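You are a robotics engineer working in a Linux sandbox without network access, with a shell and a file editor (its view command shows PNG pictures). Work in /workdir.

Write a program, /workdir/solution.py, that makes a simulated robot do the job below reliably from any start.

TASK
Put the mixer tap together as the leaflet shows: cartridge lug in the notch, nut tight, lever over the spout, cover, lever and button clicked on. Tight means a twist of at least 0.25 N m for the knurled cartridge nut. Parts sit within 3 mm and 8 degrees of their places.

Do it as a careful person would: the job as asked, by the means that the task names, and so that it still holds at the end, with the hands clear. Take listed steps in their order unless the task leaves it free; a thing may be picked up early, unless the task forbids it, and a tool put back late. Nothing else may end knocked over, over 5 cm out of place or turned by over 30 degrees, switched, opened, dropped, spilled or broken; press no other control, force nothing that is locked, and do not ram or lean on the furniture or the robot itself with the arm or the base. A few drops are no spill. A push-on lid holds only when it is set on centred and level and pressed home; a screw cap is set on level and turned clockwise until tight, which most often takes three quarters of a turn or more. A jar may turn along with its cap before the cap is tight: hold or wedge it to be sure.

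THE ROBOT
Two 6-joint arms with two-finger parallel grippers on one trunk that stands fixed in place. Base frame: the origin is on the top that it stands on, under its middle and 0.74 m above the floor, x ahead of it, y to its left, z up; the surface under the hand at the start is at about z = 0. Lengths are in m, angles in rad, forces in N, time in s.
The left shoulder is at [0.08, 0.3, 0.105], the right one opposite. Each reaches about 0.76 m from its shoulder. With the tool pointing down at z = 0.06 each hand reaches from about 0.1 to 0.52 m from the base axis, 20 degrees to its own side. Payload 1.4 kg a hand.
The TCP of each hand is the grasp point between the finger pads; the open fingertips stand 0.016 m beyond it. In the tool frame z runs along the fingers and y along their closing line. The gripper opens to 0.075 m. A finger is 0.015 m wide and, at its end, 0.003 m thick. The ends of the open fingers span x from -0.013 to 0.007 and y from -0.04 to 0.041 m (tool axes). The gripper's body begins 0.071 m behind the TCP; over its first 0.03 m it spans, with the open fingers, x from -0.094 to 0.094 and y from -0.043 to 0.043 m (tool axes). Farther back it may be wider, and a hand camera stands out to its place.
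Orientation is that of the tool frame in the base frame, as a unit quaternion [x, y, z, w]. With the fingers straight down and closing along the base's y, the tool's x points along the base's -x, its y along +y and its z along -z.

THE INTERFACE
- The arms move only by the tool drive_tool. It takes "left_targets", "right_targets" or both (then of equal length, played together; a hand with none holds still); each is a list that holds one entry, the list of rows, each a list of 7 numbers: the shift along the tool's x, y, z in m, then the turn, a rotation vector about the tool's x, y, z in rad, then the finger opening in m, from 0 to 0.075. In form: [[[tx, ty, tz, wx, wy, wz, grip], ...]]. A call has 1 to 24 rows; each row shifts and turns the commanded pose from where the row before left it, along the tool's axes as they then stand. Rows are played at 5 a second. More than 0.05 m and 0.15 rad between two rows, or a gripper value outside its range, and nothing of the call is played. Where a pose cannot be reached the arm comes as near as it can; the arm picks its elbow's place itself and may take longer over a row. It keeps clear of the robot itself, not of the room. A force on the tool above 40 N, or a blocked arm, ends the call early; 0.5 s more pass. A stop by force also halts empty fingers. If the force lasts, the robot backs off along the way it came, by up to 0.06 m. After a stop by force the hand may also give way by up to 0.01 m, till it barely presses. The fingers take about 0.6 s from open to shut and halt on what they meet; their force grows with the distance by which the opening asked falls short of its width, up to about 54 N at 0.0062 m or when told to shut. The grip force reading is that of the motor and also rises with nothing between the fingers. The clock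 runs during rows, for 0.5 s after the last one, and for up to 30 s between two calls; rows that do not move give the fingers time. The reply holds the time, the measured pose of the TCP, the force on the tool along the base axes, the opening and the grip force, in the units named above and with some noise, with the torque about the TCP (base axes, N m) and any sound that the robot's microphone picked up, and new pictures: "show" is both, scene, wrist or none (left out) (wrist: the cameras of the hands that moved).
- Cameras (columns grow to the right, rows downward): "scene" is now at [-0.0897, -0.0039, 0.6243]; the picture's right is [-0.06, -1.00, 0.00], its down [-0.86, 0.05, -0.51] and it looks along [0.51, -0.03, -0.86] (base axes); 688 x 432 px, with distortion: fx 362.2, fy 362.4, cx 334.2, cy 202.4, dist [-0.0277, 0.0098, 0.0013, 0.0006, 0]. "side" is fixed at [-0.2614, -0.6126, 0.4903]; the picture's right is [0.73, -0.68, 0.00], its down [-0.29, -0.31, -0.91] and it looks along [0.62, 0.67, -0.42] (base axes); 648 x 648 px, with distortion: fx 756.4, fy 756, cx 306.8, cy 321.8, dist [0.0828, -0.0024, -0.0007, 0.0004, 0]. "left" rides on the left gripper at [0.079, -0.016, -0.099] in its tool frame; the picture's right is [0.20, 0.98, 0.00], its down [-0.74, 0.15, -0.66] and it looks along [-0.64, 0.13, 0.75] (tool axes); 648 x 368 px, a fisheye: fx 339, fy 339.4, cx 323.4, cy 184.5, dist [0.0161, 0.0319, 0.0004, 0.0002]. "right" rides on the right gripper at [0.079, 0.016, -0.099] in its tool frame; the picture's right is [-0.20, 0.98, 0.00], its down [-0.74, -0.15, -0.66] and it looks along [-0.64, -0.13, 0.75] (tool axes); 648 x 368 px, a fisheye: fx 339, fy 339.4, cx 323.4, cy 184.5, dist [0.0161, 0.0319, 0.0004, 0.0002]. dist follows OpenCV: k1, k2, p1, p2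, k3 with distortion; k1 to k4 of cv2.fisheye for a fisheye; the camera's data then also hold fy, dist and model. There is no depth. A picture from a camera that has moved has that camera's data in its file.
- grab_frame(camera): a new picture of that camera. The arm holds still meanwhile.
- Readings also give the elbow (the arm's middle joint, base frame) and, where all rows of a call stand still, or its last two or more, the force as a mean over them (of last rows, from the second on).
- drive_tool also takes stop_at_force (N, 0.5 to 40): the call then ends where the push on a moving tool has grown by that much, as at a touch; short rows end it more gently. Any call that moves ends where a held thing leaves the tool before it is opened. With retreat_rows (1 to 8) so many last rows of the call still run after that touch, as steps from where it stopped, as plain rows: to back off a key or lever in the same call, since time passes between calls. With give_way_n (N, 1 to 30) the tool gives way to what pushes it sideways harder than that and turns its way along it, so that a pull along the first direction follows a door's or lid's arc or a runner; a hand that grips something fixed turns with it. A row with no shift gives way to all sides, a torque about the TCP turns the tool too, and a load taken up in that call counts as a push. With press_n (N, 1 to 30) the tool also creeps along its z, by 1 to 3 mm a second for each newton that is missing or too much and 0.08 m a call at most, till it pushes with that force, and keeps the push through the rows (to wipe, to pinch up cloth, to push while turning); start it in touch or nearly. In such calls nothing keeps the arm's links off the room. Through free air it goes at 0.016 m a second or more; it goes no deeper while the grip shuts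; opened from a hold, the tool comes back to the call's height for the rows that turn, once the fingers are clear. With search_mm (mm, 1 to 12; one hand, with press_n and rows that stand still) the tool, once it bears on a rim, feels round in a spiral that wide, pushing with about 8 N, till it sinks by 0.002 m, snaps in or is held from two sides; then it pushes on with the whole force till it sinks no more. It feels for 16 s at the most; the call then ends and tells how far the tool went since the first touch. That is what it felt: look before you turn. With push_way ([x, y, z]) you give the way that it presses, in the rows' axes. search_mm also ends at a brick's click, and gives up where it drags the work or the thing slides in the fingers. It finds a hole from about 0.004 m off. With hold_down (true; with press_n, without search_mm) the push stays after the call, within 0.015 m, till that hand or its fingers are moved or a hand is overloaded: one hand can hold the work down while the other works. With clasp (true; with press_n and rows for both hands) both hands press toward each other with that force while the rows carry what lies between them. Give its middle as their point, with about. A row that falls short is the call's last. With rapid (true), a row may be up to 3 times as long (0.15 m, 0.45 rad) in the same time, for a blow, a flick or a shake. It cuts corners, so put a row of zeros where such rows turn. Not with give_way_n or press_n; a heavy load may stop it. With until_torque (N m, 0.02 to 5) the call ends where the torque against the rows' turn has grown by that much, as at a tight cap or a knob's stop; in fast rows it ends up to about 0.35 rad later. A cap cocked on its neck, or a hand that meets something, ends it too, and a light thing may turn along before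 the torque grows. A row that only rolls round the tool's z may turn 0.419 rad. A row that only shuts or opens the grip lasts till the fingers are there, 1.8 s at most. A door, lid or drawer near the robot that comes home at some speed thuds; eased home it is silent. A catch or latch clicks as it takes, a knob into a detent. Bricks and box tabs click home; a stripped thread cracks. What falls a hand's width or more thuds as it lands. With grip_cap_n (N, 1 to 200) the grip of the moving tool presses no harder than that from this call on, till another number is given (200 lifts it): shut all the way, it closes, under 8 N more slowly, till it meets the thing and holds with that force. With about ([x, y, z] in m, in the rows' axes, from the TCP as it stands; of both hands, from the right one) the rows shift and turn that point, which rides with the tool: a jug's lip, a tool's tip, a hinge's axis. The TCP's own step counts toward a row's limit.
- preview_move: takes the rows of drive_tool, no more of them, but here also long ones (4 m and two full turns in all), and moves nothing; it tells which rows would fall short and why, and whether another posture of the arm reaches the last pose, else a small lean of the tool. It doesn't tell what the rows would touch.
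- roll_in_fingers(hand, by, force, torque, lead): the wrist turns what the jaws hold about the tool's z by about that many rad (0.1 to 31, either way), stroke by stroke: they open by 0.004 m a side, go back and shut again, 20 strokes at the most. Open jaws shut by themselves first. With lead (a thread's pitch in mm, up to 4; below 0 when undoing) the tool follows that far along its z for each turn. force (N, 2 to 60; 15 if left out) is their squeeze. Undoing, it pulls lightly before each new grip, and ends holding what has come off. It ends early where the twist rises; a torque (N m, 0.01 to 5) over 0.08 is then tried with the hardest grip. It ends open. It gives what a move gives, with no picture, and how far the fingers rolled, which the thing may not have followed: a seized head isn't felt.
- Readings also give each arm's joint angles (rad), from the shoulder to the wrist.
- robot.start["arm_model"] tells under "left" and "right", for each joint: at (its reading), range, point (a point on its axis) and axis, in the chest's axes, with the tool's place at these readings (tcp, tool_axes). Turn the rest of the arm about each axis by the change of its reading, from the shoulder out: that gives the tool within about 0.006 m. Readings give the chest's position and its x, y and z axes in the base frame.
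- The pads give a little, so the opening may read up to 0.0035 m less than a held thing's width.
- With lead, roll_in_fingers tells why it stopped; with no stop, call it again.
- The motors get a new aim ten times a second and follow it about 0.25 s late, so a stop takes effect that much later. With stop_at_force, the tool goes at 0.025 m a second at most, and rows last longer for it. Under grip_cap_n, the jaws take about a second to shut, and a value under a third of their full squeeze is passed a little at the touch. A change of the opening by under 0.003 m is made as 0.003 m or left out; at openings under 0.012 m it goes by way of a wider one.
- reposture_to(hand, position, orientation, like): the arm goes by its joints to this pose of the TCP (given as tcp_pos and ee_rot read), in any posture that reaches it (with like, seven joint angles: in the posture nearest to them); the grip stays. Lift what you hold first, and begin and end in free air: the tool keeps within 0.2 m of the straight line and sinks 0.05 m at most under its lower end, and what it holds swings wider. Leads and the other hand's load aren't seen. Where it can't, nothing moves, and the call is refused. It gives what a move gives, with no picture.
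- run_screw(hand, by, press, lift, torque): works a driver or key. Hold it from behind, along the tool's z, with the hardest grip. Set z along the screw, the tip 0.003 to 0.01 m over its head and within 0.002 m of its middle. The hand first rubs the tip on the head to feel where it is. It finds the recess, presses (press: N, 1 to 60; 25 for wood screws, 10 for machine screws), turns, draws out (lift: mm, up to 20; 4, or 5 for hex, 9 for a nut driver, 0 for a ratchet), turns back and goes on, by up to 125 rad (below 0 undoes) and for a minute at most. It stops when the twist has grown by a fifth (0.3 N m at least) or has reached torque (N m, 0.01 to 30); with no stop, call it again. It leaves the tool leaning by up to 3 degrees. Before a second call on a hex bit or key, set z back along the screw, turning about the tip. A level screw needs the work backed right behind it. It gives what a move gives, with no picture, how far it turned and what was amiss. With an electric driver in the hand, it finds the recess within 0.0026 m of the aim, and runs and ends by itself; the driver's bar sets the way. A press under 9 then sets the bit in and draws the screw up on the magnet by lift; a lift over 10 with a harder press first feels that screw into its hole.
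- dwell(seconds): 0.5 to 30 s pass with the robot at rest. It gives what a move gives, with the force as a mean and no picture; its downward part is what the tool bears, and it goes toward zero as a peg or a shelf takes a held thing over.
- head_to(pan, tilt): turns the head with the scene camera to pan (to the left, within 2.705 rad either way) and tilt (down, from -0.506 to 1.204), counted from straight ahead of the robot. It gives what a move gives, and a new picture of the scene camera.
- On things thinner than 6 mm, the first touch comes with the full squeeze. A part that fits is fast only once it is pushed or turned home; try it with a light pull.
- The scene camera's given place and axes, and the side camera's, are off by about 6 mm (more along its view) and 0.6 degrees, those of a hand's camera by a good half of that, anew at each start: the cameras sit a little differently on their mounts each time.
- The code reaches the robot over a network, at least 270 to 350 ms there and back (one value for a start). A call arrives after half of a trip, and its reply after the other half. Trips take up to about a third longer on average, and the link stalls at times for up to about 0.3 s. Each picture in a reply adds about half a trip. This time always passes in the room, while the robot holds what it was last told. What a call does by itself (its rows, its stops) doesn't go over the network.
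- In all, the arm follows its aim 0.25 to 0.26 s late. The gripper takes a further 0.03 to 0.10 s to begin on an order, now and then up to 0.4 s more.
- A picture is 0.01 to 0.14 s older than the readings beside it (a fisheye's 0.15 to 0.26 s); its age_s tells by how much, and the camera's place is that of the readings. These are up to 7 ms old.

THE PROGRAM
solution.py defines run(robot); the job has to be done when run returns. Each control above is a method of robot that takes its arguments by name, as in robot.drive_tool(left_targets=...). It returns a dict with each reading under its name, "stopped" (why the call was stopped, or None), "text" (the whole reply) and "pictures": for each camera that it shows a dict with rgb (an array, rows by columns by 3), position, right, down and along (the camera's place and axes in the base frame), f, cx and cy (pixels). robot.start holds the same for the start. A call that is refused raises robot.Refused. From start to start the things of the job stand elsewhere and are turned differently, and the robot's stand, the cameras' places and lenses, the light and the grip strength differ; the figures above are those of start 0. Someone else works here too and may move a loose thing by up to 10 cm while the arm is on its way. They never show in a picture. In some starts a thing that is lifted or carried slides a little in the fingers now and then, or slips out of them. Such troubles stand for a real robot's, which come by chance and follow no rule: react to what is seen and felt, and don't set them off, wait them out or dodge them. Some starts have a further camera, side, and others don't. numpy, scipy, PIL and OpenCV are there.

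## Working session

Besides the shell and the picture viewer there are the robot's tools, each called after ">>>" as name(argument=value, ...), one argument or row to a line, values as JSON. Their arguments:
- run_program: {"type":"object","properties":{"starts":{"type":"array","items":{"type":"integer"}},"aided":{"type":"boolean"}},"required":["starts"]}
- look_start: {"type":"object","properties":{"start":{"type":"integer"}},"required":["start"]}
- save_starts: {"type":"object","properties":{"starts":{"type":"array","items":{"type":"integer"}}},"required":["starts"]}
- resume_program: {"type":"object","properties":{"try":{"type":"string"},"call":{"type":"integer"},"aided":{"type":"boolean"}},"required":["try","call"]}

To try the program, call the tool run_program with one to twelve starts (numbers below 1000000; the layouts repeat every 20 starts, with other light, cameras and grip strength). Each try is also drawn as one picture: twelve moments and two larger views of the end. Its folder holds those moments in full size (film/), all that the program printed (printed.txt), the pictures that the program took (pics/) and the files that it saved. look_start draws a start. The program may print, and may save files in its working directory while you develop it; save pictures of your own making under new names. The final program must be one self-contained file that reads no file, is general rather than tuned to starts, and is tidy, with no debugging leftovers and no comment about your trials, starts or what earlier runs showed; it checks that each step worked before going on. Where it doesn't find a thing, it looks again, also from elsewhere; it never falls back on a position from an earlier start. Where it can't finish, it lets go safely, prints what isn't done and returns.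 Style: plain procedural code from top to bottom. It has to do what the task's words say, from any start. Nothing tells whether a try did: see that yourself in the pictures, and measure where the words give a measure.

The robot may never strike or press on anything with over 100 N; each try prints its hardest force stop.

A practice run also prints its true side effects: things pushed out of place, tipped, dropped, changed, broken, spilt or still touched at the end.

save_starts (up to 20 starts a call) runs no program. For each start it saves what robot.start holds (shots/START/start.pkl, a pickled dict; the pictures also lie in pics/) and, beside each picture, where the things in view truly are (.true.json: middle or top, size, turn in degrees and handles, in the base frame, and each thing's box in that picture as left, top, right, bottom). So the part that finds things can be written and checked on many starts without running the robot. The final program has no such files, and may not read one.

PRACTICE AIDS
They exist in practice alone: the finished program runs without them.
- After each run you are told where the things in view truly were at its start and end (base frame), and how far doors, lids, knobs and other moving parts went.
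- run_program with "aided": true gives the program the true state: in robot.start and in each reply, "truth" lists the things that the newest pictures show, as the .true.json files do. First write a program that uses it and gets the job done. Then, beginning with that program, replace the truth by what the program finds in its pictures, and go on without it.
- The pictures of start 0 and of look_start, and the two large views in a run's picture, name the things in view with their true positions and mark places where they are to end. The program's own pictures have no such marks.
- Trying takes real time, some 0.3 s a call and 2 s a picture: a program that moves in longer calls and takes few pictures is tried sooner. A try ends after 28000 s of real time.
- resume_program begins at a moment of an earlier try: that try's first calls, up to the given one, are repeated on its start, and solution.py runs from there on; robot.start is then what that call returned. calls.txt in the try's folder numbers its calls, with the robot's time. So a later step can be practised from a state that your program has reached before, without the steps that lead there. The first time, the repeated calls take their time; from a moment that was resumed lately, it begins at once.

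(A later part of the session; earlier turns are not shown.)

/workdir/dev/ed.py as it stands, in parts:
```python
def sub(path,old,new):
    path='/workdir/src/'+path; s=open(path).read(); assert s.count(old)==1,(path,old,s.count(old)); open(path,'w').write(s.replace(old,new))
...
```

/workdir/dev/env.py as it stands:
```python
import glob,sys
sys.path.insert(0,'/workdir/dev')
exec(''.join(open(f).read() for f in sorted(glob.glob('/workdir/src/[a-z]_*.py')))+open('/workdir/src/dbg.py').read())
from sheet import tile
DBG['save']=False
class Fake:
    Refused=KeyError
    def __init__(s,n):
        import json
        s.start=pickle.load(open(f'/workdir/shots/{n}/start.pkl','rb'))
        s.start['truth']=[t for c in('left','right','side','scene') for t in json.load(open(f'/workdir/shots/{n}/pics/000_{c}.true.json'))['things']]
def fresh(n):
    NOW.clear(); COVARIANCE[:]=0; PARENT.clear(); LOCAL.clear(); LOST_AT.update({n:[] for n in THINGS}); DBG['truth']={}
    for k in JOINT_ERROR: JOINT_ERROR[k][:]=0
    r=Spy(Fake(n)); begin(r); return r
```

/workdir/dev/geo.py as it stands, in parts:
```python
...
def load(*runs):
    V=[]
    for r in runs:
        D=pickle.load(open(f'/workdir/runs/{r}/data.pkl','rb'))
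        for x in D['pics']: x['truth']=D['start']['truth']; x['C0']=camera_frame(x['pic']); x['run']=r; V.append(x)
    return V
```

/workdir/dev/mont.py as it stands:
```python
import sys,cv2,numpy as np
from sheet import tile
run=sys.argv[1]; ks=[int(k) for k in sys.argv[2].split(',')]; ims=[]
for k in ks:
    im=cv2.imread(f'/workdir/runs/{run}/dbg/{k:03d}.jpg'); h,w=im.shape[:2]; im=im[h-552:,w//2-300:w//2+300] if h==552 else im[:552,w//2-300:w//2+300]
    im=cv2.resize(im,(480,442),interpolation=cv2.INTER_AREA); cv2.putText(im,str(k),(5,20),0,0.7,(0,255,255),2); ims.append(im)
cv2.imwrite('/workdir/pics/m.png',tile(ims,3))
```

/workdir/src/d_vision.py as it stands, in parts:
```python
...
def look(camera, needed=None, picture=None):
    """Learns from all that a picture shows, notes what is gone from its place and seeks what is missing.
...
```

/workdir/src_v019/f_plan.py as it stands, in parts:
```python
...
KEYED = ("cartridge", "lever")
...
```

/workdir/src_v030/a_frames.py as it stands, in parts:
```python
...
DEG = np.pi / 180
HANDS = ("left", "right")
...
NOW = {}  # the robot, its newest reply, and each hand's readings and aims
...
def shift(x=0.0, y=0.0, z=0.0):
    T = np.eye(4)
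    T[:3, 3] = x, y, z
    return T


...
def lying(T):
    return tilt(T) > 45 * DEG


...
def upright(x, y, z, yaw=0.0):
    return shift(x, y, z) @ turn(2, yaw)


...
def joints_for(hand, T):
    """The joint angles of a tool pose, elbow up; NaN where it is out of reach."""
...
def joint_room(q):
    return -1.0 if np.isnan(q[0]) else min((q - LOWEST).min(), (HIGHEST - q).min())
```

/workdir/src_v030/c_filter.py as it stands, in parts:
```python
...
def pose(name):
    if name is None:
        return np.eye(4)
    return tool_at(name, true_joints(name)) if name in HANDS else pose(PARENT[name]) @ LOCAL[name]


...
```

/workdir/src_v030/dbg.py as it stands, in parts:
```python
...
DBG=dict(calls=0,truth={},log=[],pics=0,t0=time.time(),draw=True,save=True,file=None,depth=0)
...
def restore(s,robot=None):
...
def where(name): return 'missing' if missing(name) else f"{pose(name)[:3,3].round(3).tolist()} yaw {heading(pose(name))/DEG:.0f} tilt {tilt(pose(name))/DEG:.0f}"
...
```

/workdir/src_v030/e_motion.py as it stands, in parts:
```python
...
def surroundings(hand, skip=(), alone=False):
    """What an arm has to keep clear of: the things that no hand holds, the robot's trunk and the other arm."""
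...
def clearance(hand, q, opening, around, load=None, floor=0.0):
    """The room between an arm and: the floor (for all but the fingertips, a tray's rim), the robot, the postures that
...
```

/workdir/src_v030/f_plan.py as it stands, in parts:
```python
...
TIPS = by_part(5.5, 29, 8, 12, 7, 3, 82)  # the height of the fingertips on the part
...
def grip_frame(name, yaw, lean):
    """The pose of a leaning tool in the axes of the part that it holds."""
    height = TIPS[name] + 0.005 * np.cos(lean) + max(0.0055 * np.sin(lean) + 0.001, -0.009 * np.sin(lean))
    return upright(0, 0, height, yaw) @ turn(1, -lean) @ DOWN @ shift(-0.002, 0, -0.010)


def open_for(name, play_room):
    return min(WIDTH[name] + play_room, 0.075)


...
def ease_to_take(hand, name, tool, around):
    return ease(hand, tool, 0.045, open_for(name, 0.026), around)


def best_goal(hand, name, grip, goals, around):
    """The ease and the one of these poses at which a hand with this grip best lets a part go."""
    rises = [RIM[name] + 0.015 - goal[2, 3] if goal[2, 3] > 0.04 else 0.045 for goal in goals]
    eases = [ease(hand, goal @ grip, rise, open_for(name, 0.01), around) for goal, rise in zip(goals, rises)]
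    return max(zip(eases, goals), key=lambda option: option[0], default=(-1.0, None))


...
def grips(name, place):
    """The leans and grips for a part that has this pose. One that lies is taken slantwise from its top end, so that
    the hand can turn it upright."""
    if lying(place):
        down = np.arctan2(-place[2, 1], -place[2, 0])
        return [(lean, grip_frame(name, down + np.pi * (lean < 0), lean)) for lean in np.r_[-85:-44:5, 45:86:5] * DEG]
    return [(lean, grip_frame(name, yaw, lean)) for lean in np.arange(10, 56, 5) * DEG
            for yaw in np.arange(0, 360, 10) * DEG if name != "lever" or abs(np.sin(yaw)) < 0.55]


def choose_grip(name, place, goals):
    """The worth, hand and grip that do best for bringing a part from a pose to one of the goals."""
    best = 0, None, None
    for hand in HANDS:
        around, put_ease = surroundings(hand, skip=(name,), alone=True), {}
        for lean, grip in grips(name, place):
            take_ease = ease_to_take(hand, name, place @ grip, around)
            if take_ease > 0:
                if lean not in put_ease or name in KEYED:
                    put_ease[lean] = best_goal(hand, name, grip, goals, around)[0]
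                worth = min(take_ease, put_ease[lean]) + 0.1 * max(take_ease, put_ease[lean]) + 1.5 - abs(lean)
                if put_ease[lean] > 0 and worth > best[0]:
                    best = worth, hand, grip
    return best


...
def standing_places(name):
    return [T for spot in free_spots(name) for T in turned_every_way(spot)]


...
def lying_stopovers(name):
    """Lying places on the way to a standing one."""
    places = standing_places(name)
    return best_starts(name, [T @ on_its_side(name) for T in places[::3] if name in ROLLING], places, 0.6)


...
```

```bash
cd /workdir; cat runs/036_start133/printed.txt | cut -c1-220 | head -80; grep -n "" runs/036_start133/log.txt | cut -c1-200 | tail -90
```

```text
c77 ! drive_tool stopped in row 6 (left hand): the held thing left the tool; the commanded pose is now the measured one
c78 LOSE cartridge [0.268, 0.261, 0.048] yaw 101 tilt 0 pic 20
c78 TROUBLE fit_part cartridge the cartridge slipped out of the fingers
c82 found cartridge [0.225, 0.239, 0.019] yaw 175 tilt 93 
c82 LOSE cartridge [0.225, 0.239, 0.019] yaw 175 tilt 93 pic 22
c82 TROUBLE fit_part cartridge the cartridge is out of reach
c86 found cartridge [0.227, 0.238, 0.018] yaw 26 tilt 88 
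c86 LOSE cartridge [0.227, 0.238, 0.018] yaw 26 tilt 88 pic 24
c86 TROUBLE fit_part cartridge the cartridge is out of reach
c89 found cartridge [0.226, 0.238, 0.018] yaw -49 tilt 87 
c89 LOSE cartridge [0.226, 0.238, 0.018] yaw -49 tilt 87 pic 26
c89 TROUBLE fit_part cartridge the cartridge is out of reach
c96 found cartridge [0.226, 0.239, 0.018] yaw -78 tilt 88 
c96 LOSE cartridge [0.226, 0.239, 0.018] yaw -78 tilt 88 pic 28
c96 TROUBLE fit_part cartridge the cartridge is out of reach
c102 found cartridge [0.226, 0.238, 0.019] yaw -34 tilt 88 
c102 LOSE cartridge [0.226, 0.238, 0.019] yaw -34 tilt 88 pic 31
c102 TROUBLE fit_part cartridge the cartridge is out of reach
c128 TROUBLE fit_part cartridge the cartridge is not to be found
c157 TROUBLE fit_part cartridge the cartridge is not to be found
c182 TROUBLE fit_part cartridge the cartridge is not to be found
c210 TROUBLE fit_part cartridge the cartridge is not to be found
c237 TROUBLE fit_part cartridge the cartridge is not to be found
c265 TROUBLE fit_part cartridge the cartridge is not to be found
Not done: cartridge, nut, cover, lever, button, rod, since the cartridge is not to be found.
c266 == end: sim 907s real 1174s cpu 249s pics 92
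110:c105   pic 33 left 2.9s: left tr 0.84/56|nut 0.75/76
111:c107   pic 34 left 2.9s: left tr 0.83/56|nut 0.80/65
112:c111   pic 35 left 2.4s: left tr 0.81/51|right t 0.84/33|tap 0.72/285|nut 0.76/46|cover 0.78/118|lever 0.77/108|button 0.70/61
113:c114   pic 36 left 2.1s: left tr 0.73/52|tap 0.69/284|nut 0.80/76
114:c117   pic 37 right 2.6s: right t 0.75/59|cover 0.79/135|lever 0.67/126|button 0.74/64|rod 0.43/12
115:c119   pic 38 right 2.2s: right t 0.80/26|tap 0.62/237|cover 0.75/113|lever 0.75/42
116:c121   pic 39 right 2.4s: left tr 0.82/60|tap 0.70/86|nut 0.81/76
117:c125   pic 40 left 1.9s: right t 0.81/68|cover 0.80/126|lever 0.78/132|button 0.68/64|rod 0.80/60
118:c128   pic 41 left 2.6s: left tr 0.74/28|right t 0.83/43|tap 0.76/243|seal 0.76/32|cover 0.80/136|rod 0.78/66
119:c128   TROUBLE fit_part cartridge the cartridge is not to be found
120:c128 back_off left
121:c128 back_off right
122:c128 == fit_part('cartridge',): sim 366s real 547s cpu 103s pics 42
123:c128 fit_part cartridge
124:c129   pic 42 scene 0.2s: left tr 0.79/24|right t 0.84/54|tap 0.53/22|lever 0.77/28|button 0.74/65|rod 0.79/50
125:c132   pic 43 left 2.4s: left tr 0.77/61|nut 0.81/37
126:c134   pic 44 left 3.0s: left tr 0.79/76|tap 0.70/62|nut 0.78/76
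127:c136   pic 45 left 3.1s: left tr 0.81/78|tap 0.76/27|nut 0.79/76
128:c139   pic 46 left 2.7s: left tr 0.83/72|right t 0.83/23|tap 0.72/57|nut 0.82/76|cover 0.76/56
129:c144   pic 47 right 3.1s: right t 0.75/66|tap 0.66/52|cover 0.76/142|lever 0.66/140|button 0.67/63|rod 0.74/58
130:c146   pic 48 right 2.0s: left tr 0.83/40|tap 0.71/253|seal 0.78/25|nut 0.82/43
131:c149   pic 49 right 3.0s: left tr 0.81/67|tap 0.47/26|nut 0.79/68
132:c154   pic 50 left 2.8s: right t 0.79/60|tap 0.57/27|cover 0.74/66|lever 0.77/133|button 0.68/64|rod 0.60/11
133:c157   pic 51 left 2.5s: left tr 0.80/44|right t 0.78/24|tap 0.74/259|seal 0.80/19|nut 0.83/53|cover 0.76/70
134:c157   TROUBLE fit_part cartridge the cartridge is not to be found
135:c157 back_off left
136:c157 back_off right
137:c157 == fit_part('cartridge',): sim 481s real 691s cpu 132s pics 52
138:c157 fit_part cartridge
139:c158   pic 52 scene 0.1s: left tr 0.78/56|right t 0.84/84|tap 0.75/126|nut 0.79/76|cover 0.82/140|lever 0.75/140|button 0.78/65|rod 0.81/64
140:c160   pic 53 left 2.9s: left tr 0.76/76|tap 0.69/76|nut 0.79/76
141:c162   pic 54 left 2.8s: left tr 0.82/41|nut 0.76/76
142:c164   pic 55 left 2.9s: left tr 0.81/76|tap 0.60/34|nut 0.78/76
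143:c167   pic 56 left 2.9s: left tr 0.81/76|tap 0.50/20|nut 0.83/60
144:c171   pic 57 right 2.9s: right t 0.79/49|cover 0.73/113|lever 0.75/119|button 0.68/64|rod 0.70/62
145:c173   pic 58 right 2.5s: left tr 0.68/12|right t 0.79/23|tap 0.63/217|seal 0.75/8|cover 0.80/35
146:c175   pic 59 right 2.7s: left tr 0.83/69|tap 0.66/143|seal 0.79/15|nut 0.82/35
147:c179   pic 60 left 2.9s: right t 0.83/60|tap 0.61/28|cover 0.75/80|lever 0.70/138|button 0.76/65|rod 0.77/64
148:c182   pic 61 left 2.9s: left tr 0.81/29|right t 0.84/58|tap 0.72/236|seal 0.38/28|cover 0.79/134|lever 0.77/117|button 0.76/22|rod 0.75/66
149:c182   TROUBLE fit_part cartridge the cartridge is not to be found
150:c182 back_off left
151:c182 back_off right
152:c182 == fit_part('cartridge',): sim 576s real 795s cpu 162s pics 62
153:c182 fit_part cartridge
154:c183   pic 62 scene 0.2s: left tr 0.78/67|right t 0.83/95|tap 0.75/256|nut 0.81/51|cover 0.82/140|lever 0.79/140|button 0.76/65|rod 0.80/64
155:c185   pic 63 left 2.8s: left tr 0.83/77|tap 0.73/13|nut 0.77/76
156:c187   pic 64 left 2.6s: left tr 0.77/40
157:c189   pic 65 left 3.0s: left tr 0.76/79|tap 0.81/22|nut 0.78/76
158:c192   pic 66 left 2.7s: left tr 0.82/71|nut 0.81/76
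159:c197   pic 67 right 3.1s: right t 0.77/62|cover 0.76/146|lever 0.77/144|button 0.67/64|rod 0.74/56
160:c200   pic 68 right 2.6s: right t 0.83/24|tap 0.74/244|seal 0.70/23|cover 0.80/21|lever 0.78/60
161:c203   pic 69 right 2.8s: left tr 0.80/70|tap 0.80/26|nut 0.82/54
162:c208   pic 70 left 2.1s: right t 0.78/64|cover 0.80/135|lever 0.74/127|button 0.75/65
163:c210   pic 71 left 2.7s: left tr 0.83/28|right t 0.84/69|tap 0.69/198|seal 0.78/12|nut 0.75/66|cover 0.80/108|lever 0.73/34|button 0.72/55
164:c210   TROUBLE fit_part cartridge the cartridge is not to be found
165:c210 back_off left
166:c210 back_off right
167:c210 == fit_part('cartridge',): sim 683s real 902s cpu 191s pics 72
168:c210 fit_part cartridge
169:c211   pic 72 scene 0.1s: left tr 0.74/41|right t 0.83/95|tap 0.74/121|cover 0.82/140|lever 0.76/140|button 0.77/65|rod 0.80/64
170:c213   pic 73 left 3.0s: left tr 0.82/78|nut 0.78/76
171:c215   pic 74 left 2.5s: left tr 0.82/39
172:c218   pic 75 left 2.6s: left tr 0.82/61|right t 0.73/19|tap 0.75/212|nut 0.80/76|cover 0.79/114
173:c221   pic 76 left 2.5s: left tr 0.78/68|tap 0.69/118|nut 0.80/17
174:c224   pic 77 right 3.0s: right t 0.77/56|cover 0.74/147|lever 0.74/120|button 0.65/63|rod 0.81/33
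175:c226   pic 78 right 2.4s: right t 0.79/30|tap 0.68/230|seal 0.80/17|cover 0.77/95|lever 0.73/54
176:c229   pic 79 right 2.7s: left tr 0.82/55|tap 0.78/99|seal 0.72/11
177:c234   pic 80 left 2.9s: right t 0.80/62|tap 0.62/28|cover 0.77/75|lever 0.75/120|button 0.76/65|rod 0.65/30
178:c237   pic 81 left 2.9s: left tr 0.84/49|right t 0.62/41|tap 0.66/236|seal 0.31/30|cover 0.77/136|rod 0.78/37
179:c237   TROUBLE fit_part cartridge the cartridge is not to be found
180:c237 back_off left
181:c237 back_off right
182:c237 == fit_part('cartridge',): sim 796s real 1037s cpu 222s pics 82
183:c237 fit_part cartridge
184:c238   pic 82 scene 0.1s: left tr 0.79/78|right t 0.83/95|tap 0.77/180|nut 0.78/76|cover 0.81/140|lever 0.78/140|button 0.73/65|rod 0.80/64
185:c240   pic 83 left 2.9s: left tr 0.83/40|nut 0.83/46
186:c242   pic 84 left 2.9s: left tr 0.77/74|tap 0.69/72|nut 0.79/43
187:c244   pic 85 left 2.7s: left tr 0.77/79|tap 0.65/64|nut 0.79/76
188:c247   pic 86 left 2.8s: left tr 0.79/65|tap 0.70/111|nut 0.81/76
189:c252   pic 87 right 2.6s: right t 0.83/66|tap 0.53/25|cover 0.80/82|lever 0.76/120|button 0.59/55|rod 0.72/62
190:c255   pic 88 right 1.9s: left tr 0.63/16|right t 0.82/22|tap 0.79/248|seal 0.67/45
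191:c258   pic 89 right 2.6s: left tr 0.82/60|nut 0.81/27
192:c263   pic 90 left 1.9s: right t 0.81/64|cover 0.80/138|lever 0.74/122|button 0.73/65
193:c265   pic 91 left 2.5s: left tr 0.83/39|right t 0.84/55|tap 0.72/235|seal 0.37/21|nut 0.80/44|cover 0.77/134|lever 0.74/132|button 0.71/65|rod 0.74/68
194:c265   TROUBLE fit_part cartridge the cartridge is not to be found
195:c265 back_off left
196:c265 back_off right
197:c265 == clear_hands(): sim 900s real 1168s cpu 249s pics 92
198:c265 clear_hands
199:c266 == end: sim 907s real 1174s cpu 249s pics 92
```

```bash
cd /workdir/dev; python3 mont.py 036_start133 19,20,22,24,26,28; grep -n "" ../runs/036_start133/log.txt | cut -c1-200 | sed -n 40,85p
```

```text
40:c64 == fit_part('cartridge',): sim 154s real 246s cpu 30s pics 16
41:c64 fit_part cartridge
42:c65   pic 16 scene 0.2s: left tr 0.81/52|right t 0.83/95|tap 0.78/274|seal 0.76/20|cartrid 0.77/32|nut 0.78/76|cover 0.81/140|lever 0.77/140|button 0.78/65|rod 0.81/64
43:c65   fetch cartridge
44:c65     find_lug
45:c67       pic 17 left 0.1s: left tr 0.81/58|cartrid 0.74/124|nut 0.79/76
46:c67       pic 18 left 0.1s: left tr 0.81/58|cartrid 0.75/124|nut 0.79/76
47:c67     -> [0.27, 0.262, 0.005] yaw 100 tilt 0
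48:c67     grip cartridge left lean 30 yaw -80
49:c70     pic 19 left 0.2s: left tr 0.83/69|right t 0.73/17|tap 0.64/213|cartrid 0.77/108|nut 0.82/76|cover 0.73/24|rod 0.74/66
50:c72     pic 20 left 0.1s: left tr 0.83/69|tap 0.61/190|cartrid 0.80/114|nut 0.80/76|cover 0.66/17|lever 0.74/52|rod 0.68/56
51:c77     ! drive_tool stopped in row 6 (left hand): the held thing left the tool; the commanded pose is now the measured one
52:c78     LOSE cartridge [0.268, 0.261, 0.048] yaw 101 tilt 0 pic 20
53:c78   TROUBLE fit_part cartridge the cartridge slipped out of the fingers
54:c78 back_off left
55:c78 back_off right
56:c78 == fit_part('cartridge',): sim 183s real 284s cpu 32s pics 21
57:c78 fit_part cartridge
58:c79   pic 21 scene 0.1s: left tr 0.77/77|right t 0.83/95|tap 0.78/273|seal 0.77/20|nut 0.79/76|cover 0.82/140|lever 0.80/140|button 0.72/65|rod 0.80/64
59:c82   found cartridge [0.225, 0.239, 0.019] yaw 175 tilt 93 
60:c82   pic 22 left 2.1s: left tr 0.76/82|right t 0.82/18|tap 0.67/234|nut 0.81/76
61:c82   fetch cartridge
62:c82     LOSE cartridge [0.225, 0.239, 0.019] yaw 175 tilt 93 pic 22
63:c82   TROUBLE fit_part cartridge the cartridge is out of reach
64:c82 back_off left
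65:c82 back_off right
66:c82 == fit_part('cartridge',): sim 188s real 298s cpu 39s pics 23
67:c82 fit_part cartridge
68:c83   pic 23 scene 0.2s: left tr 0.79/92|right t 0.83/95|tap 0.78/273|seal 0.76/20|nut 0.79/76|cover 0.82/140|lever 0.79/140|button 0.74/65|rod 0.80/64
69:c86   found cartridge [0.227, 0.238, 0.018] yaw 26 tilt 88 
70:c86   pic 24 left 2.9s: left tr 0.81/50
71:c86   fetch cartridge
72:c86     LOSE cartridge [0.227, 0.238, 0.018] yaw 26 tilt 88 pic 24
73:c86   TROUBLE fit_part cartridge the cartridge is out of reach
74:c86 back_off left
75:c86 back_off right
76:c86 == fit_part('cartridge',): sim 208s real 326s cpu 48s pics 25
77:c86 fit_part cartridge
78:c87   pic 25 scene 0.2s: left tr 0.79/82|right t 0.83/95|tap 0.79/273|seal 0.77/20|nut 0.81/76|cover 0.82/140|lever 0.80/140|button 0.75/65|rod 0.81/64
79:c89   found cartridge [0.226, 0.238, 0.018] yaw -49 tilt 87 
80:c89   pic 26 left 3.1s: left tr 0.81/78|tap 0.76/24|nut 0.79/76
81:c89   fetch cartridge
82:c89     LOSE cartridge [0.226, 0.238, 0.018] yaw -49 tilt 87 pic 26
83:c89   TROUBLE fit_part cartridge the cartridge is out of reach
84:c89 back_off left
85:c92 back_off right
```

View /workdir/pics/m.png

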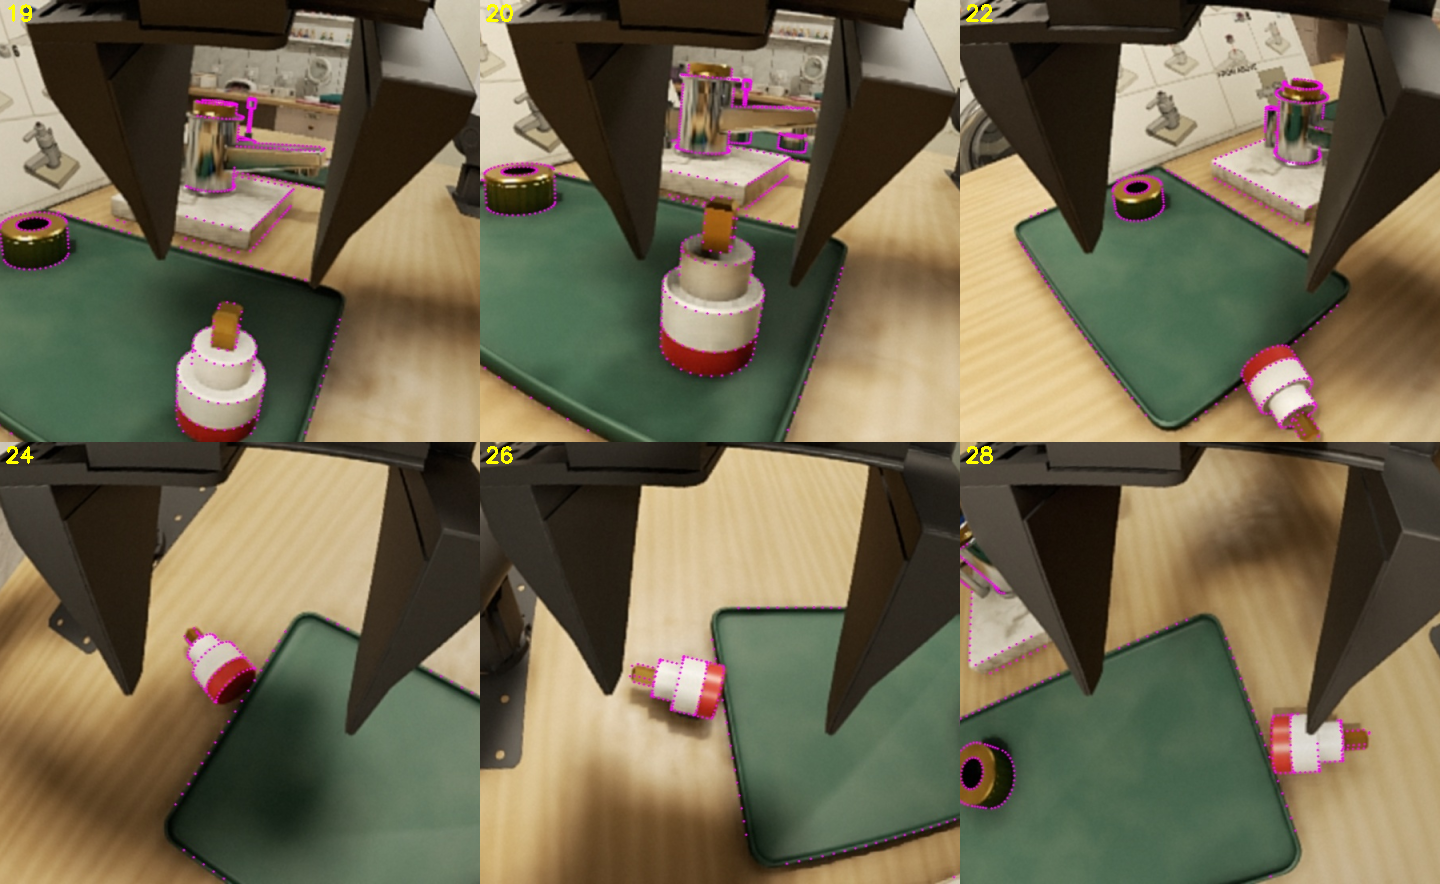

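```bash
cd /workdir/dev; cat > lie7.py <<'EOF'
exec(open("/workdir/dev/env.py").read()); DBG['mute']=1
run,k,name=sys.argv[1:4]
s=pickle.load(open(f'/workdir/runs/{run}/dbg/{int(k):03d}.pkl','rb')); restore(s['state']); look(s['camera'],None,s['picture'])
place=pose(name); print(where(name),'axis',place[:3,2].round(2))
for h in HANDS: NOW[h+' barred']=[]
sp=standing_places(name); L=lying_stopovers(name); print(len(L),'lying stopovers')
for hand in HANDS:
    around=surroundings(hand,skip=(name,),alone=True); line=hand[0]+': '
    down = np.arctan2(-place[2, 1], -place[2, 0])
    for lean in np.r_[-135:-44:10, 45:136:10]*DEG:
        grip=grip_frame(name, down + np.pi * (lean < 0), lean)
        T=place@grip; q=joints_for(hand,T); room=joint_room(q)
        line+=f'\n  {lean/DEG:.0f}: room {room:.2f} q {q.round(2)}'
        if room>-0.1:
            c=clearance(hand,q,open_for(name,0.026),around,floor=-0.005)
            line+=f' c{c.min()*1000:.0f}/{c.argmin()} take {ease_to_take(hand,name,T,around):.2f} p{best_goal(hand,name,grip,L,around)[0]:.1f} s{best_goal(hand,name,grip,sp,around)[0]:.1f}'
    print(line)
EOF
python3 lie7.py 036_start133 28 cartridge
```

```text
[0.226, 0.239, 0.018] yaw -78 tilt 88 axis [-0.94  0.33  0.04]
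11 lying stopovers
l: 
  -135: room 0.12 q [-0.37  0.58  2.    1.42 -0.03  0.02] c-15/0 take -1.00 p-1.0 s-1.0
  -125: room 0.22 q [-0.38  0.4   2.1   1.32 -0.03  0.03] c-2/2 take -0.90 p0.9 s-1.0
  -115: room 0.31 q [-0.38  0.22  2.2   1.22 -0.03  0.04] c-13/2 take -1.57 p1.3 s-1.0
  -105: room 0.40 q [-0.38  0.03  2.3   1.14 -0.02  0.04] c-24/2 take -3.04 p1.3 s-1.0
  -95: room 0.48 q [-0.39 -0.17  2.4   1.06 -0.02  0.05] c-33/2 take -4.50 p1.3 s-1.0
  -85: room 0.54 q [-0.4  -0.38  2.51  0.99 -0.01  0.07] c-57/2 take -7.67 p1.3 s-1.0
  -75: room 0.45 q [-0.42 -0.61  2.6   0.95  0.01  0.08] c-79/2 take -10.47 p1.3 s-1.0
  -65: room 0.36 q [-0.44 -0.86  2.69  0.93  0.03  0.1 ] c-88/2 take -11.71 p1.3 s-1.0
  -55: room 0.28 q [-0.49 -1.13  2.78  0.95  0.08  0.14] c-73/2 take -11.43 p1.3 s-0.7
  -45: room 0.11 q [-0.61 -1.42  2.84  1.02  0.18  0.21] c-81/2 take -9.70 p1.2 s1.3
  45: room -0.60 q [-3.1  -0.61  3.01  1.42  0.25 -0.28]
  55: room -0.09 q [-2.57 -1.07  2.94  1.63  0.43 -0.82] c-99/2 take -1.00 p0.9 s0.8
  65: room -0.50 q [-0.95 -1.4   2.85  1.38  0.21 -2.56]
  75: room -0.84 q [-0.58 -1.13  2.78  1.29  0.04 -2.9 ]
  85: room -0.94 q [-0.48 -0.86  2.7   1.28 -0.   -3.  ]
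  95: room -0.98 q [-0.44 -0.61  2.6   1.29 -0.02 -3.04]
  105: room -1.01 q [-0.41 -0.38  2.5   1.34 -0.03 -3.07]
  115: room -1.03 q [-0.4  -0.17  2.4   1.41 -0.04 -3.09]
  125: room -1.05 q [-0.39  0.03  2.29  1.49 -0.04 -3.1 ]
  135: room -1.06 q [-0.38  0.22  2.18  1.58 -0.04 -3.12]
r: 
  -135: room -1.00 q [nan nan nan nan nan nan]
  -125: room -1.00 q [nan nan nan nan nan nan]
  -115: room -1.00 q [nan nan nan nan nan nan]
  -105: room -1.00 q [nan nan nan nan nan nan]
  -95: room -1.00 q [nan nan nan nan nan nan]
  -85: room -1.00 q [nan nan nan nan nan nan]
  -75: room -1.00 q [nan nan nan nan nan nan]
  -65: room -1.00 q [nan nan nan nan nan nan]
  -55: room -1.00 q [nan nan nan nan nan nan]
  -45: room -1.00 q [nan nan nan nan nan nan]
  45: room -1.00 q [nan nan nan nan nan nan]
  55: room -1.00 q [nan nan nan nan nan nan]
  65: room -1.00 q [nan nan nan nan nan nan]
  75: room -1.00 q [nan nan nan nan nan nan]
  85: room -1.00 q [nan nan nan nan nan nan]
  95: room -1.00 q [nan nan nan nan nan nan]
  105: room -1.00 q [nan nan nan nan nan nan]
  115: room -1.00 q [nan nan nan nan nan nan]
  125: room -1.00 q [nan nan nan nan nan nan]
  135: room -1.00 q [nan nan nan nan nan nan]
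```

```bash
cd /workdir/runs; for d in */; do if grep -q "left the tool\|slipped" $d/printed.txt 2>/dev/null; then echo "== $d $(grep -c . $d/printed.txt)"; grep -A4 "left the tool" $d/printed.txt | grep -v TROUBLE | cut -c1-110 | head -6; fi; done 2>/dev/null | grep -v "^--" | head -120
```

```text
== 017_start0/ 92
   ! 172 drive_tool stopped in row 1 (left hand): the held thing left the tool; the commanded pose is now the 
Traceback (most recent call last):
== 018_start9/ 135
   ! 224 drive_tool stopped in row 7 (left hand): the held thing left the tool; the commanded pose is now the 
   turned 3.80 yaw -78.9 of 19 -145.7 torque -0.00 z [-24.38   0.45   2.74]
   firm 3 turned -0.5 torque 0.24
   firm 4 turned -1.2 torque 0.33
   firm 5 turned -2.2 torque 0.30
== 019_start9/ 245
   ! 378 drive_tool stopped in row 5 (right hand): the held thing left the tool; the commanded pose is now the
== last: call 378 sim 675s real 1011s cpu 19s pics 51
Traceback (most recent call last):
== 023_start47/ 14
c64 ! drive_tool heard: thud | stopped in row 6 (left hand): the held thing left the tool; the commanded pose 
c64 LOSE cartridge [0.381, 0.023, 0.143] yaw 94 tilt 2 pic 19
== 023_start49/ 8
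c419 ! drive_tool stopped in row 6 (left hand): the held thing left the tool; the commanded pose is now the me
c419 LOSE lever [0.251, -0.226, 0.054] yaw -180 tilt 1 pic 52
c427 found lever [0.248, -0.225, 0.005] yaw -172 tilt 0  e[ 1. -1. -0.] y-1 t0/0
c436 ! drive_tool left hand out of reach, approached as far as the arm can: row 1 (row 1: the arm would meet t
== 023_start51/ 25
c63 ! drive_tool stopped in row 6 (left hand): the held thing left the tool; the commanded pose is now the mea
c66 LOSE cartridge [0.284, 0.002, 0.134] yaw -140 tilt 1 pic 19
c74 found cartridge [0.271, 0.252, 0.005] yaw -94 tilt 0  e[ 1.2 -0.3 -0. ] y173 t0/0
c76 LOSE cartridge [0.271, 0.252, 0.005] yaw -94 tilt 0 pic 24
== 026_start44/ 6
c111 ! drive_tool stopped in row 6 (left hand): the held thing left the tool; the commanded pose is now the me
c112 LOSE nut [0.45, 0.195, 0.048] yaw 112 tilt 0 pic 25
c116 found nut [0.449, 0.195, 0.005] yaw 178 tilt 0  e[ 1.4  0.1 -0. ] t0/0
c372 nut turns 2.98 twist 0.6
== 026_start51/ 7
c92 ! drive_tool stopped in row 5 (left hand): the held thing left the tool; the commanded pose is now the mea
c93 LOSE cartridge [0.219, 0.217, 0.048] yaw -150 tilt 0 pic 28
c98 found cartridge [0.222, 0.216, 0.005] yaw -154 tilt 0  e[ 0.5 -1.6 -0. ] y-3 t0/0
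c278 nut turns 2.98 twist 0.55
== 027_start107/ 14
c72 ! drive_tool stopped in row 5 (right hand): the held thing left the tool; the commanded pose is now the me
c73 LOSE cartridge [0.36, 0.156, 0.053] yaw 91 tilt 1 pic 18
c79 found cartridge [0.364, 0.161, 0.005] yaw 176 tilt 0 
c148 ! drive_tool stopped in row 6 (right hand): the held thing left the tool; the commanded pose is now the m
c149 LOSE nut [0.449, 0.091, 0.038] yaw 119 tilt 1 pic 31
c155 found nut [0.448, 0.093, 0.005] yaw 131 tilt 0 
== 028_start8/ 33
c37 ! drive_tool stopped in row 6 (right hand): the held thing left the tool; the commanded pose is now the me
c38 ! dwell heard: thud
c38 LOSE rod [0.341, -0.153, 0.089] yaw -165 tilt 3 pic 12
c39 DROPPED rod 0.80 [0.279, -0.195, 0.01] [0.0, 0.02] tilt 87 yaw 40.0 pics 14 16
== 029_start2/ 60
c168 ! drive_tool stopped in row 5 (left hand): the held thing left the tool; the commanded pose is now the me
c169 LOSE nut [0.399, 0.19, 0.047] yaw 151 tilt 1 pic 41
c174 found nut [0.399, 0.19, 0.005] yaw -6 tilt 0  e[ 1.4 -0.9  0. ] t0/0
c185 LOSE nut [0.348, 0.03, 0.194] yaw -20 tilt 12 pic 46
== 030_start113/ 19
c136 ! drive_tool stopped in row 6 (left hand): the held thing left the tool; the commanded pose is now the me
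c137 LOSE nut [0.451, 0.189, 0.047] yaw -156 tilt 0 pic 27
c141 found nut [0.452, 0.19, 0.005] yaw 143 tilt 0 
c387 nut turns 2.98 twist 0.65
== 030_start114/ 12
c80 ! drive_tool heard: thud | stopped in row 9 (left hand): the held thing left the tool; the commanded pose 
c81 LOSE cartridge [0.332, 0.154, 0.14] yaw 133 tilt 9 pic 20
c89 found cartridge [0.317, 0.277, 0.023] yaw -113 tilt 86 
== 030_start119/ 7
c399 ! drive_tool stopped in row 5 (right hand): the held thing left the tool; the commanded pose is now the m
c400 LOSE rod [0.458, -0.307, 0.053] yaw -177 tilt 0 pic 70
c406 found rod [0.462, -0.308, 0.005] yaw 134 tilt 0 
c427 SLID rod [0. 0. 0. 0. 0. 0.] 0.00 pic 79
== 030_start120/ 8
c404 ! drive_tool stopped in row 6 (right hand): the held thing left the tool; the commanded pose is now the m
c405 LOSE rod [0.363, -0.305, 0.052] yaw 137 tilt 0 pic 67
c409 found rod [0.363, -0.306, 0.005] yaw -176 tilt 0 
c469 == end: sim 794s real 1090s cpu 52s pics 79
== 036_start117/ 10
c607 ! drive_tool stopped in row 5 (right hand): the held thing left the tool; the commanded pose is now the m
c608 LOSE rod [0.41, -0.355, 0.05] yaw -171 tilt 0 pic 90
c614 found rod [0.408, -0.355, 0.005] yaw 143 tilt 0 
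c671 == end: sim 1245s real 2064s cpu 85s pics 103
== 036_start133/ 26
c77 ! drive_tool stopped in row 6 (left hand): the held thing left the tool; the commanded pose is now the mea
c78 LOSE cartridge [0.268, 0.261, 0.048] yaw 101 tilt 0 pic 20
c82 found cartridge [0.225, 0.239, 0.019] yaw 175 tilt 93 
c82 LOSE cartridge [0.225, 0.239, 0.019] yaw 175 tilt 93 pic 22
```

```bash
cd /workdir/dev; cat > lie8.py <<'EOF'
exec(open("/workdir/dev/env.py").read()); DBG['mute']=1
run,k,name=sys.argv[1:4]
s=pickle.load(open(f'/workdir/runs/{run}/dbg/{int(k):03d}.pkl','rb')); restore(s['state']); look(s['camera'],None,s['picture'])
place=pose(name); print(where(name),'axis',place[:3,2].round(2))
for h in HANDS: NOW[h+' barred']=[]
sp=standing_places(name); L=lying_stopovers(name); print(len(L),'lying stopovers')
for hand in HANDS:
    around=surroundings(hand,skip=(name,),alone=True); line=hand[0]+': '
    down = np.arctan2(-place[2, 1], -place[2, 0])
    for roll in np.arange(-45,46,15):
      for lean in np.r_[-135:-44:5, 45:136:5]*DEG:
        grip=grip_frame(name, down + np.pi * (lean < 0)+roll*DEG, lean)
        T=place@grip; q=joints_for(hand,T); room=joint_room(q)
        if room>0:
            c=clearance(hand,q,open_for(name,0.026),around,floor=-0.005)
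            if c.min()>-0.008: line+=f'\n  roll {roll} lean {lean/DEG:.0f}: room {room:.2f} c{c.min()*1000:.0f}/{c.argmin()} take {ease_to_take(hand,name,T,around):.2f} p{best_goal(hand,name,grip,L,around)[0]:.1f} s{best_goal(hand,name,grip,sp,around)[0]:.1f}'
    print(line)
EOF
python3 lie8.py 036_start133 28 cartridge
```

```text
[0.226, 0.239, 0.018] yaw -78 tilt 88 axis [-0.94  0.33  0.04]
11 lying stopovers
l: 
  roll -45 lean -110: room 0.17 c-7/0 take -1.00 p0.8 s-1.0
  roll -45 lean -105: room 0.21 c-2/0 take -0.42 p1.0 s-1.0
  roll -45 lean -100: room 0.25 c0/0 take -0.17 p1.0 s-1.0
  roll -45 lean -95: room 0.28 c-5/1 take -0.68 p1.0 s-1.0
  roll -30 lean -115: room 0.23 c-1/0 take -0.29 p1.3 s-1.0
  roll -30 lean -110: room 0.27 c3/2 take 0.01 p1.3 s-1.0
  roll -30 lean -105: room 0.31 c-2/2 take -0.38 p1.3 s-1.0
  roll -30 lean -100: room 0.35 c-5/2 take -1.02 p1.3 s-1.0
  roll -15 lean -125: room 0.20 c-7/0 take -0.86 p0.1 s-1.0
  roll -15 lean -120: room 0.24 c1/2 take -0.62 p1.3 s-1.0
  roll -15 lean -115: room 0.29 c-5/2 take -0.88 p1.3 s-1.0
  roll 0 lean -130: room 0.17 c-6/0 take -0.81 p-0.3 s-1.0
  roll 0 lean -125: room 0.22 c-2/2 take -0.90 p0.9 s-1.0
  roll 0 lean -120: room 0.27 c-6/2 take -1.23 p1.3 s-1.0
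  roll 15 lean -125: room 0.21 c-7/0 take -0.86 p-0.1 s-1.0
  roll 15 lean -120: room 0.26 c-5/2 take -1.15 p1.0 s-1.0
  roll 30 lean -115: room 0.25 c-3/2 take -0.71 p0.7 s-1.0
  roll 45 lean -110: room 0.21 c-7/0 take -0.92 p0.0 s-1.0
  roll 45 lean -105: room 0.25 c-2/0 take -0.84 p0.5 s-1.0
  roll 45 lean -100: room 0.29 c-3/2 take -1.53 p0.8 s-1.0
r: 
  roll -45 lean -110: room 0.53 c-7/0 take -1.19 p0.8 s-1.0
  roll -45 lean -105: room 0.51 c-2/0 take -0.55 p1.0 s-1.0
  roll -45 lean -100: room 0.48 c0/0 take -0.23 p1.0 s-1.0
  roll -45 lean -95: room 0.46 c-5/1 take -0.86 p1.0 s-1.0
  roll -45 lean 110: room 0.59 c-4/1 take -0.79 p1.1 s-1.0
  roll -45 lean 115: room 0.56 c1/0 take -0.17 p1.1 s-1.0
  roll -45 lean 120: room 0.54 c1/0 take -0.17 p1.1 s-1.0
  roll -45 lean 125: room 0.51 c1/0 take -0.16 p1.1 s-1.0
  roll -45 lean 130: room 0.48 c1/0 take -0.15 p1.1 s-1.0
  roll -45 lean 135: room 0.44 c-4/0 take -0.81 p0.4 s-1.0
  roll -30 lean -115: room 0.59 c-1/0 take -0.37 p1.3 s-1.0
  roll -30 lean -110: room 0.56 c5/0 take 0.43 p1.3 s-1.0
  roll -30 lean -105: room 0.53 c5/0 take 0.44 p1.3 s-1.0
  roll -30 lean -100: room 0.50 c5/0 take 0.45 p1.3 s-1.0
  roll -30 lean -95: room 0.48 c6/0 take 0.46 p1.3 s-1.0
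  roll -30 lean -90: room 0.45 c-3/1 take -0.71 p1.3 s-1.0
  roll -30 lean 105: room 0.61 c-5/1 take -0.95 p1.3 s-1.0
  roll -30 lean 110: room 0.58 c4/1 take 0.26 p1.3 s-1.0
  roll -30 lean 115: room 0.55 c6/0 take 0.52 p1.3 s-1.0
  roll -30 lean 120: room 0.52 c6/0 take 0.53 p1.3 s-1.0
  roll -30 lean 125: room 0.49 c6/0 take 0.54 p1.3 s-1.0
  roll -30 lean 130: room 0.45 c6/0 take 0.55 p1.3 s-1.0
  roll -30 lean 135: room 0.40 c-1/0 take -0.35 p-0.0 s-1.0
  roll -15 lean -115: room 0.05 c11/0 take -1.00 p0.9 s-1.0
  roll -15 lean -110: room 0.12 c11/0 take -1.00 p0.8 s-1.0
  roll -15 lean -105: room 0.17 c12/0 take -1.00 p0.8 s-1.0
  roll -15 lean -100: room 0.19 c4/1 take -1.00 p0.9 s-1.0
  roll -15 lean -95: room 0.20 c-7/1 take -1.00 p1.2 s-1.0
  roll -15 lean 105: room 0.18 c-3/1 take -1.00 p0.1 s-1.0
  roll -15 lean 110: room 0.21 c6/1 take -1.00 p0.1 s-1.0
  roll -15 lean 115: room 0.22 c12/0 take -1.00 p-0.3 s-1.0
  roll -15 lean 120: room 0.21 c12/0 take -1.00 p-0.4 s-1.0
  roll -15 lean 125: room 0.18 c12/0 take -1.00 p1.3 s-1.0
  roll -15 lean 130: room 0.13 c12/0 take -1.00 p1.0 s-1.0
  roll -15 lean 135: room 0.04 c2/0 take -1.00 p-0.2 s-1.0
```

```bash
cd /workdir; cp -r src src_v036; cat dev/ed.py; cat src/x3.py; cd dev; python3 - <<'EOF'
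from ed import sub, span
sub('f_plan.py','''    """The leans and grips for a part that has this pose. One that lies is taken slantwise from its top end, so that
    the hand can turn it upright."""
    if lying(place):
        down = np.arctan2(-place[2, 1], -place[2, 0])
        return [(lean, grip_frame(name, down + np.pi * (lean < 0), lean)) for lean in np.r_[-85:-44:5, 45:86:5] * DEG]
''','''    """The grips for a part that has this pose, each with its slant. One that lies is taken by its thick foot, best
    slantwise from its top end, so that the hand can turn it upright."""
    if lying(place):
        down, foot = np.arctan2(-place[2, 1], -place[2, 0]), shift(z=min(0, 0.008 - TIPS[name]))
        return [(lean / 2 + abs(roll), foot @ grip_frame(name, down + roll + np.pi * (side < 0), side * lean))
                for lean in np.r_[45:70:5, 70:131:10] * DEG for side in (1, -1) for roll in np.array([0, 12, -12, 24, -24]) * DEG]
''')
sub('f_plan.py','''        for lean, grip in grips(name, place):
            take_ease = ease_to_take(hand, name, place @ grip, around)
            if take_ease > 0:
                if lean not in put_ease or name in KEYED:
                    put_ease[lean] = best_goal(hand, name, grip, goals, around)[0]
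                worth = min(take_ease, put_ease[lean]) + 0.1 * max(take_ease, put_ease[lean]) + 1.5 - abs(lean)
                if put_ease[lean] > 0 and worth > best[0]:
''','''        for slant, grip in grips(name, place):
            take_ease = ease_to_take(hand, name, place @ grip, around)
            if take_ease > 0 and take_ease + 1.63 - slant > best[0]:
                if slant not in put_ease or name in KEYED or lying(place):
                    put_ease[slant] = best_goal(hand, name, grip, goals, around)[0]
                worth = min(take_ease, put_ease[slant]) + 0.1 * max(take_ease, put_ease[slant]) + 1.5 - slant
                if put_ease[slant] > 0 and worth > best[0]:
''')
EOF
git -C /workdir status 2>/dev/null | head -1; grep -n "slant" ../src/f_plan.py
```

```text
def sub(path,old,new):
    path='/workdir/src/'+path; s=open(path).read(); assert s.count(old)==1,(path,old,s.count(old)); open(path,'w').write(s.replace(old,new))
def span(path,start,end,new):
    path='/workdir/src/'+path; s=open(path).read(); a=s.index(start); b=s.index(end,a) if end else len(s); open(path,'w').write(s[:a]+new+s[b:])


def main(robot):
    begin(robot); R=np.random.default_rng(int(abs(robot.start['left_tcp_pos'][0]*1e4+robot.start['right_tcp_pos'][2]*1e7)))
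    real_travel,real_play=travel,play; todo=set(DROP)
    def cut(hand,aims,grip=None,**k):
        name=held_by(hand); rows=[]; frac=R.uniform(*FRAC); n=max(int(len(aims)*frac)-3,0)
        for i,a in enumerate(np.clip(aims,LOWEST,HIGHEST)[:n+4]):
            rows+=[[*s,0 if i<n else open_for(name,0.01)] for s in steps_to(hand,a)]; NOW[hand+' aim']=a
        for f in range(0,len(rows),24): take_reply(robot.drive_tool(**{hand+'_targets':[rows[f:f+24]]}))
        NOW[hand+' grip']=open_for(name,0.01); take_reply(robot.dwell(seconds=1.5)); lose(name); DBG['dropped']=name,frac
        raise Trouble('dev drop')
    def travel2(hand,*a,**k):
        if held_by(hand) in todo: todo.remove(held_by(hand)); globals()['play']=cut
        try: real_travel(hand,*a,**k)
        finally: globals()['play']=real_play
    globals()['travel']=travel2
    real_look=look
    def look2(camera,*a,**k):
        try: return real_look(camera,*a,**k)
        finally:
            if DBG.get('dropped') and TRUE_NAME[DBG['dropped'][0]] in DBG['fresh']:
                name,frac=DBG.pop('dropped'); t=DBG['truth'][TRUE_NAME[name]]
                say('DROPPED',name,f'{frac:.2f}',t['centre'],t['foot_top_z'],'tilt',t['tilt'],'yaw',t['yaw'],'pics',DBG['pics'],DBG['pics']+2,loud=True)
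    globals()['look']=look2
    persist(calibrate)
    for name in ORDER:
        try:
            persist(fit_part,name); say('OK',name,loud=name in DROP)
            if name=='nut' and 'cover' in ORDER: persist(screw_nut)
        except Trouble as e:
            say('FAILED',name,e,loud=True)
            if name!='rod': break
            try: persist(clear_hands)
            except Trouble: break
            believe('rod',None,shift(3,3,0),0)
DROP=('cartridge','nut'); ORDER=('seal','cartridge','nut'); FRAC=(0.3,0.7)
65:    """The grips for a part that has this pose, each with its slant. One that lies is taken by its thick foot, best
66:    slantwise from its top end, so that the hand can turn it upright."""
80:        for slant, grip in grips(name, place):
82:            if take_ease > 0 and take_ease + 1.63 - slant > best[0]:
83:                if slant not in put_ease or name in KEYED or lying(place):
84:                    put_ease[slant] = best_goal(hand, name, grip, goals, around)[0]
85:                worth = min(take_ease, put_ease[slant]) + 0.1 * max(take_ease, put_ease[slant]) + 1.5 - slant
86:                if put_ease[slant] > 0 and worth > best[0]:
```

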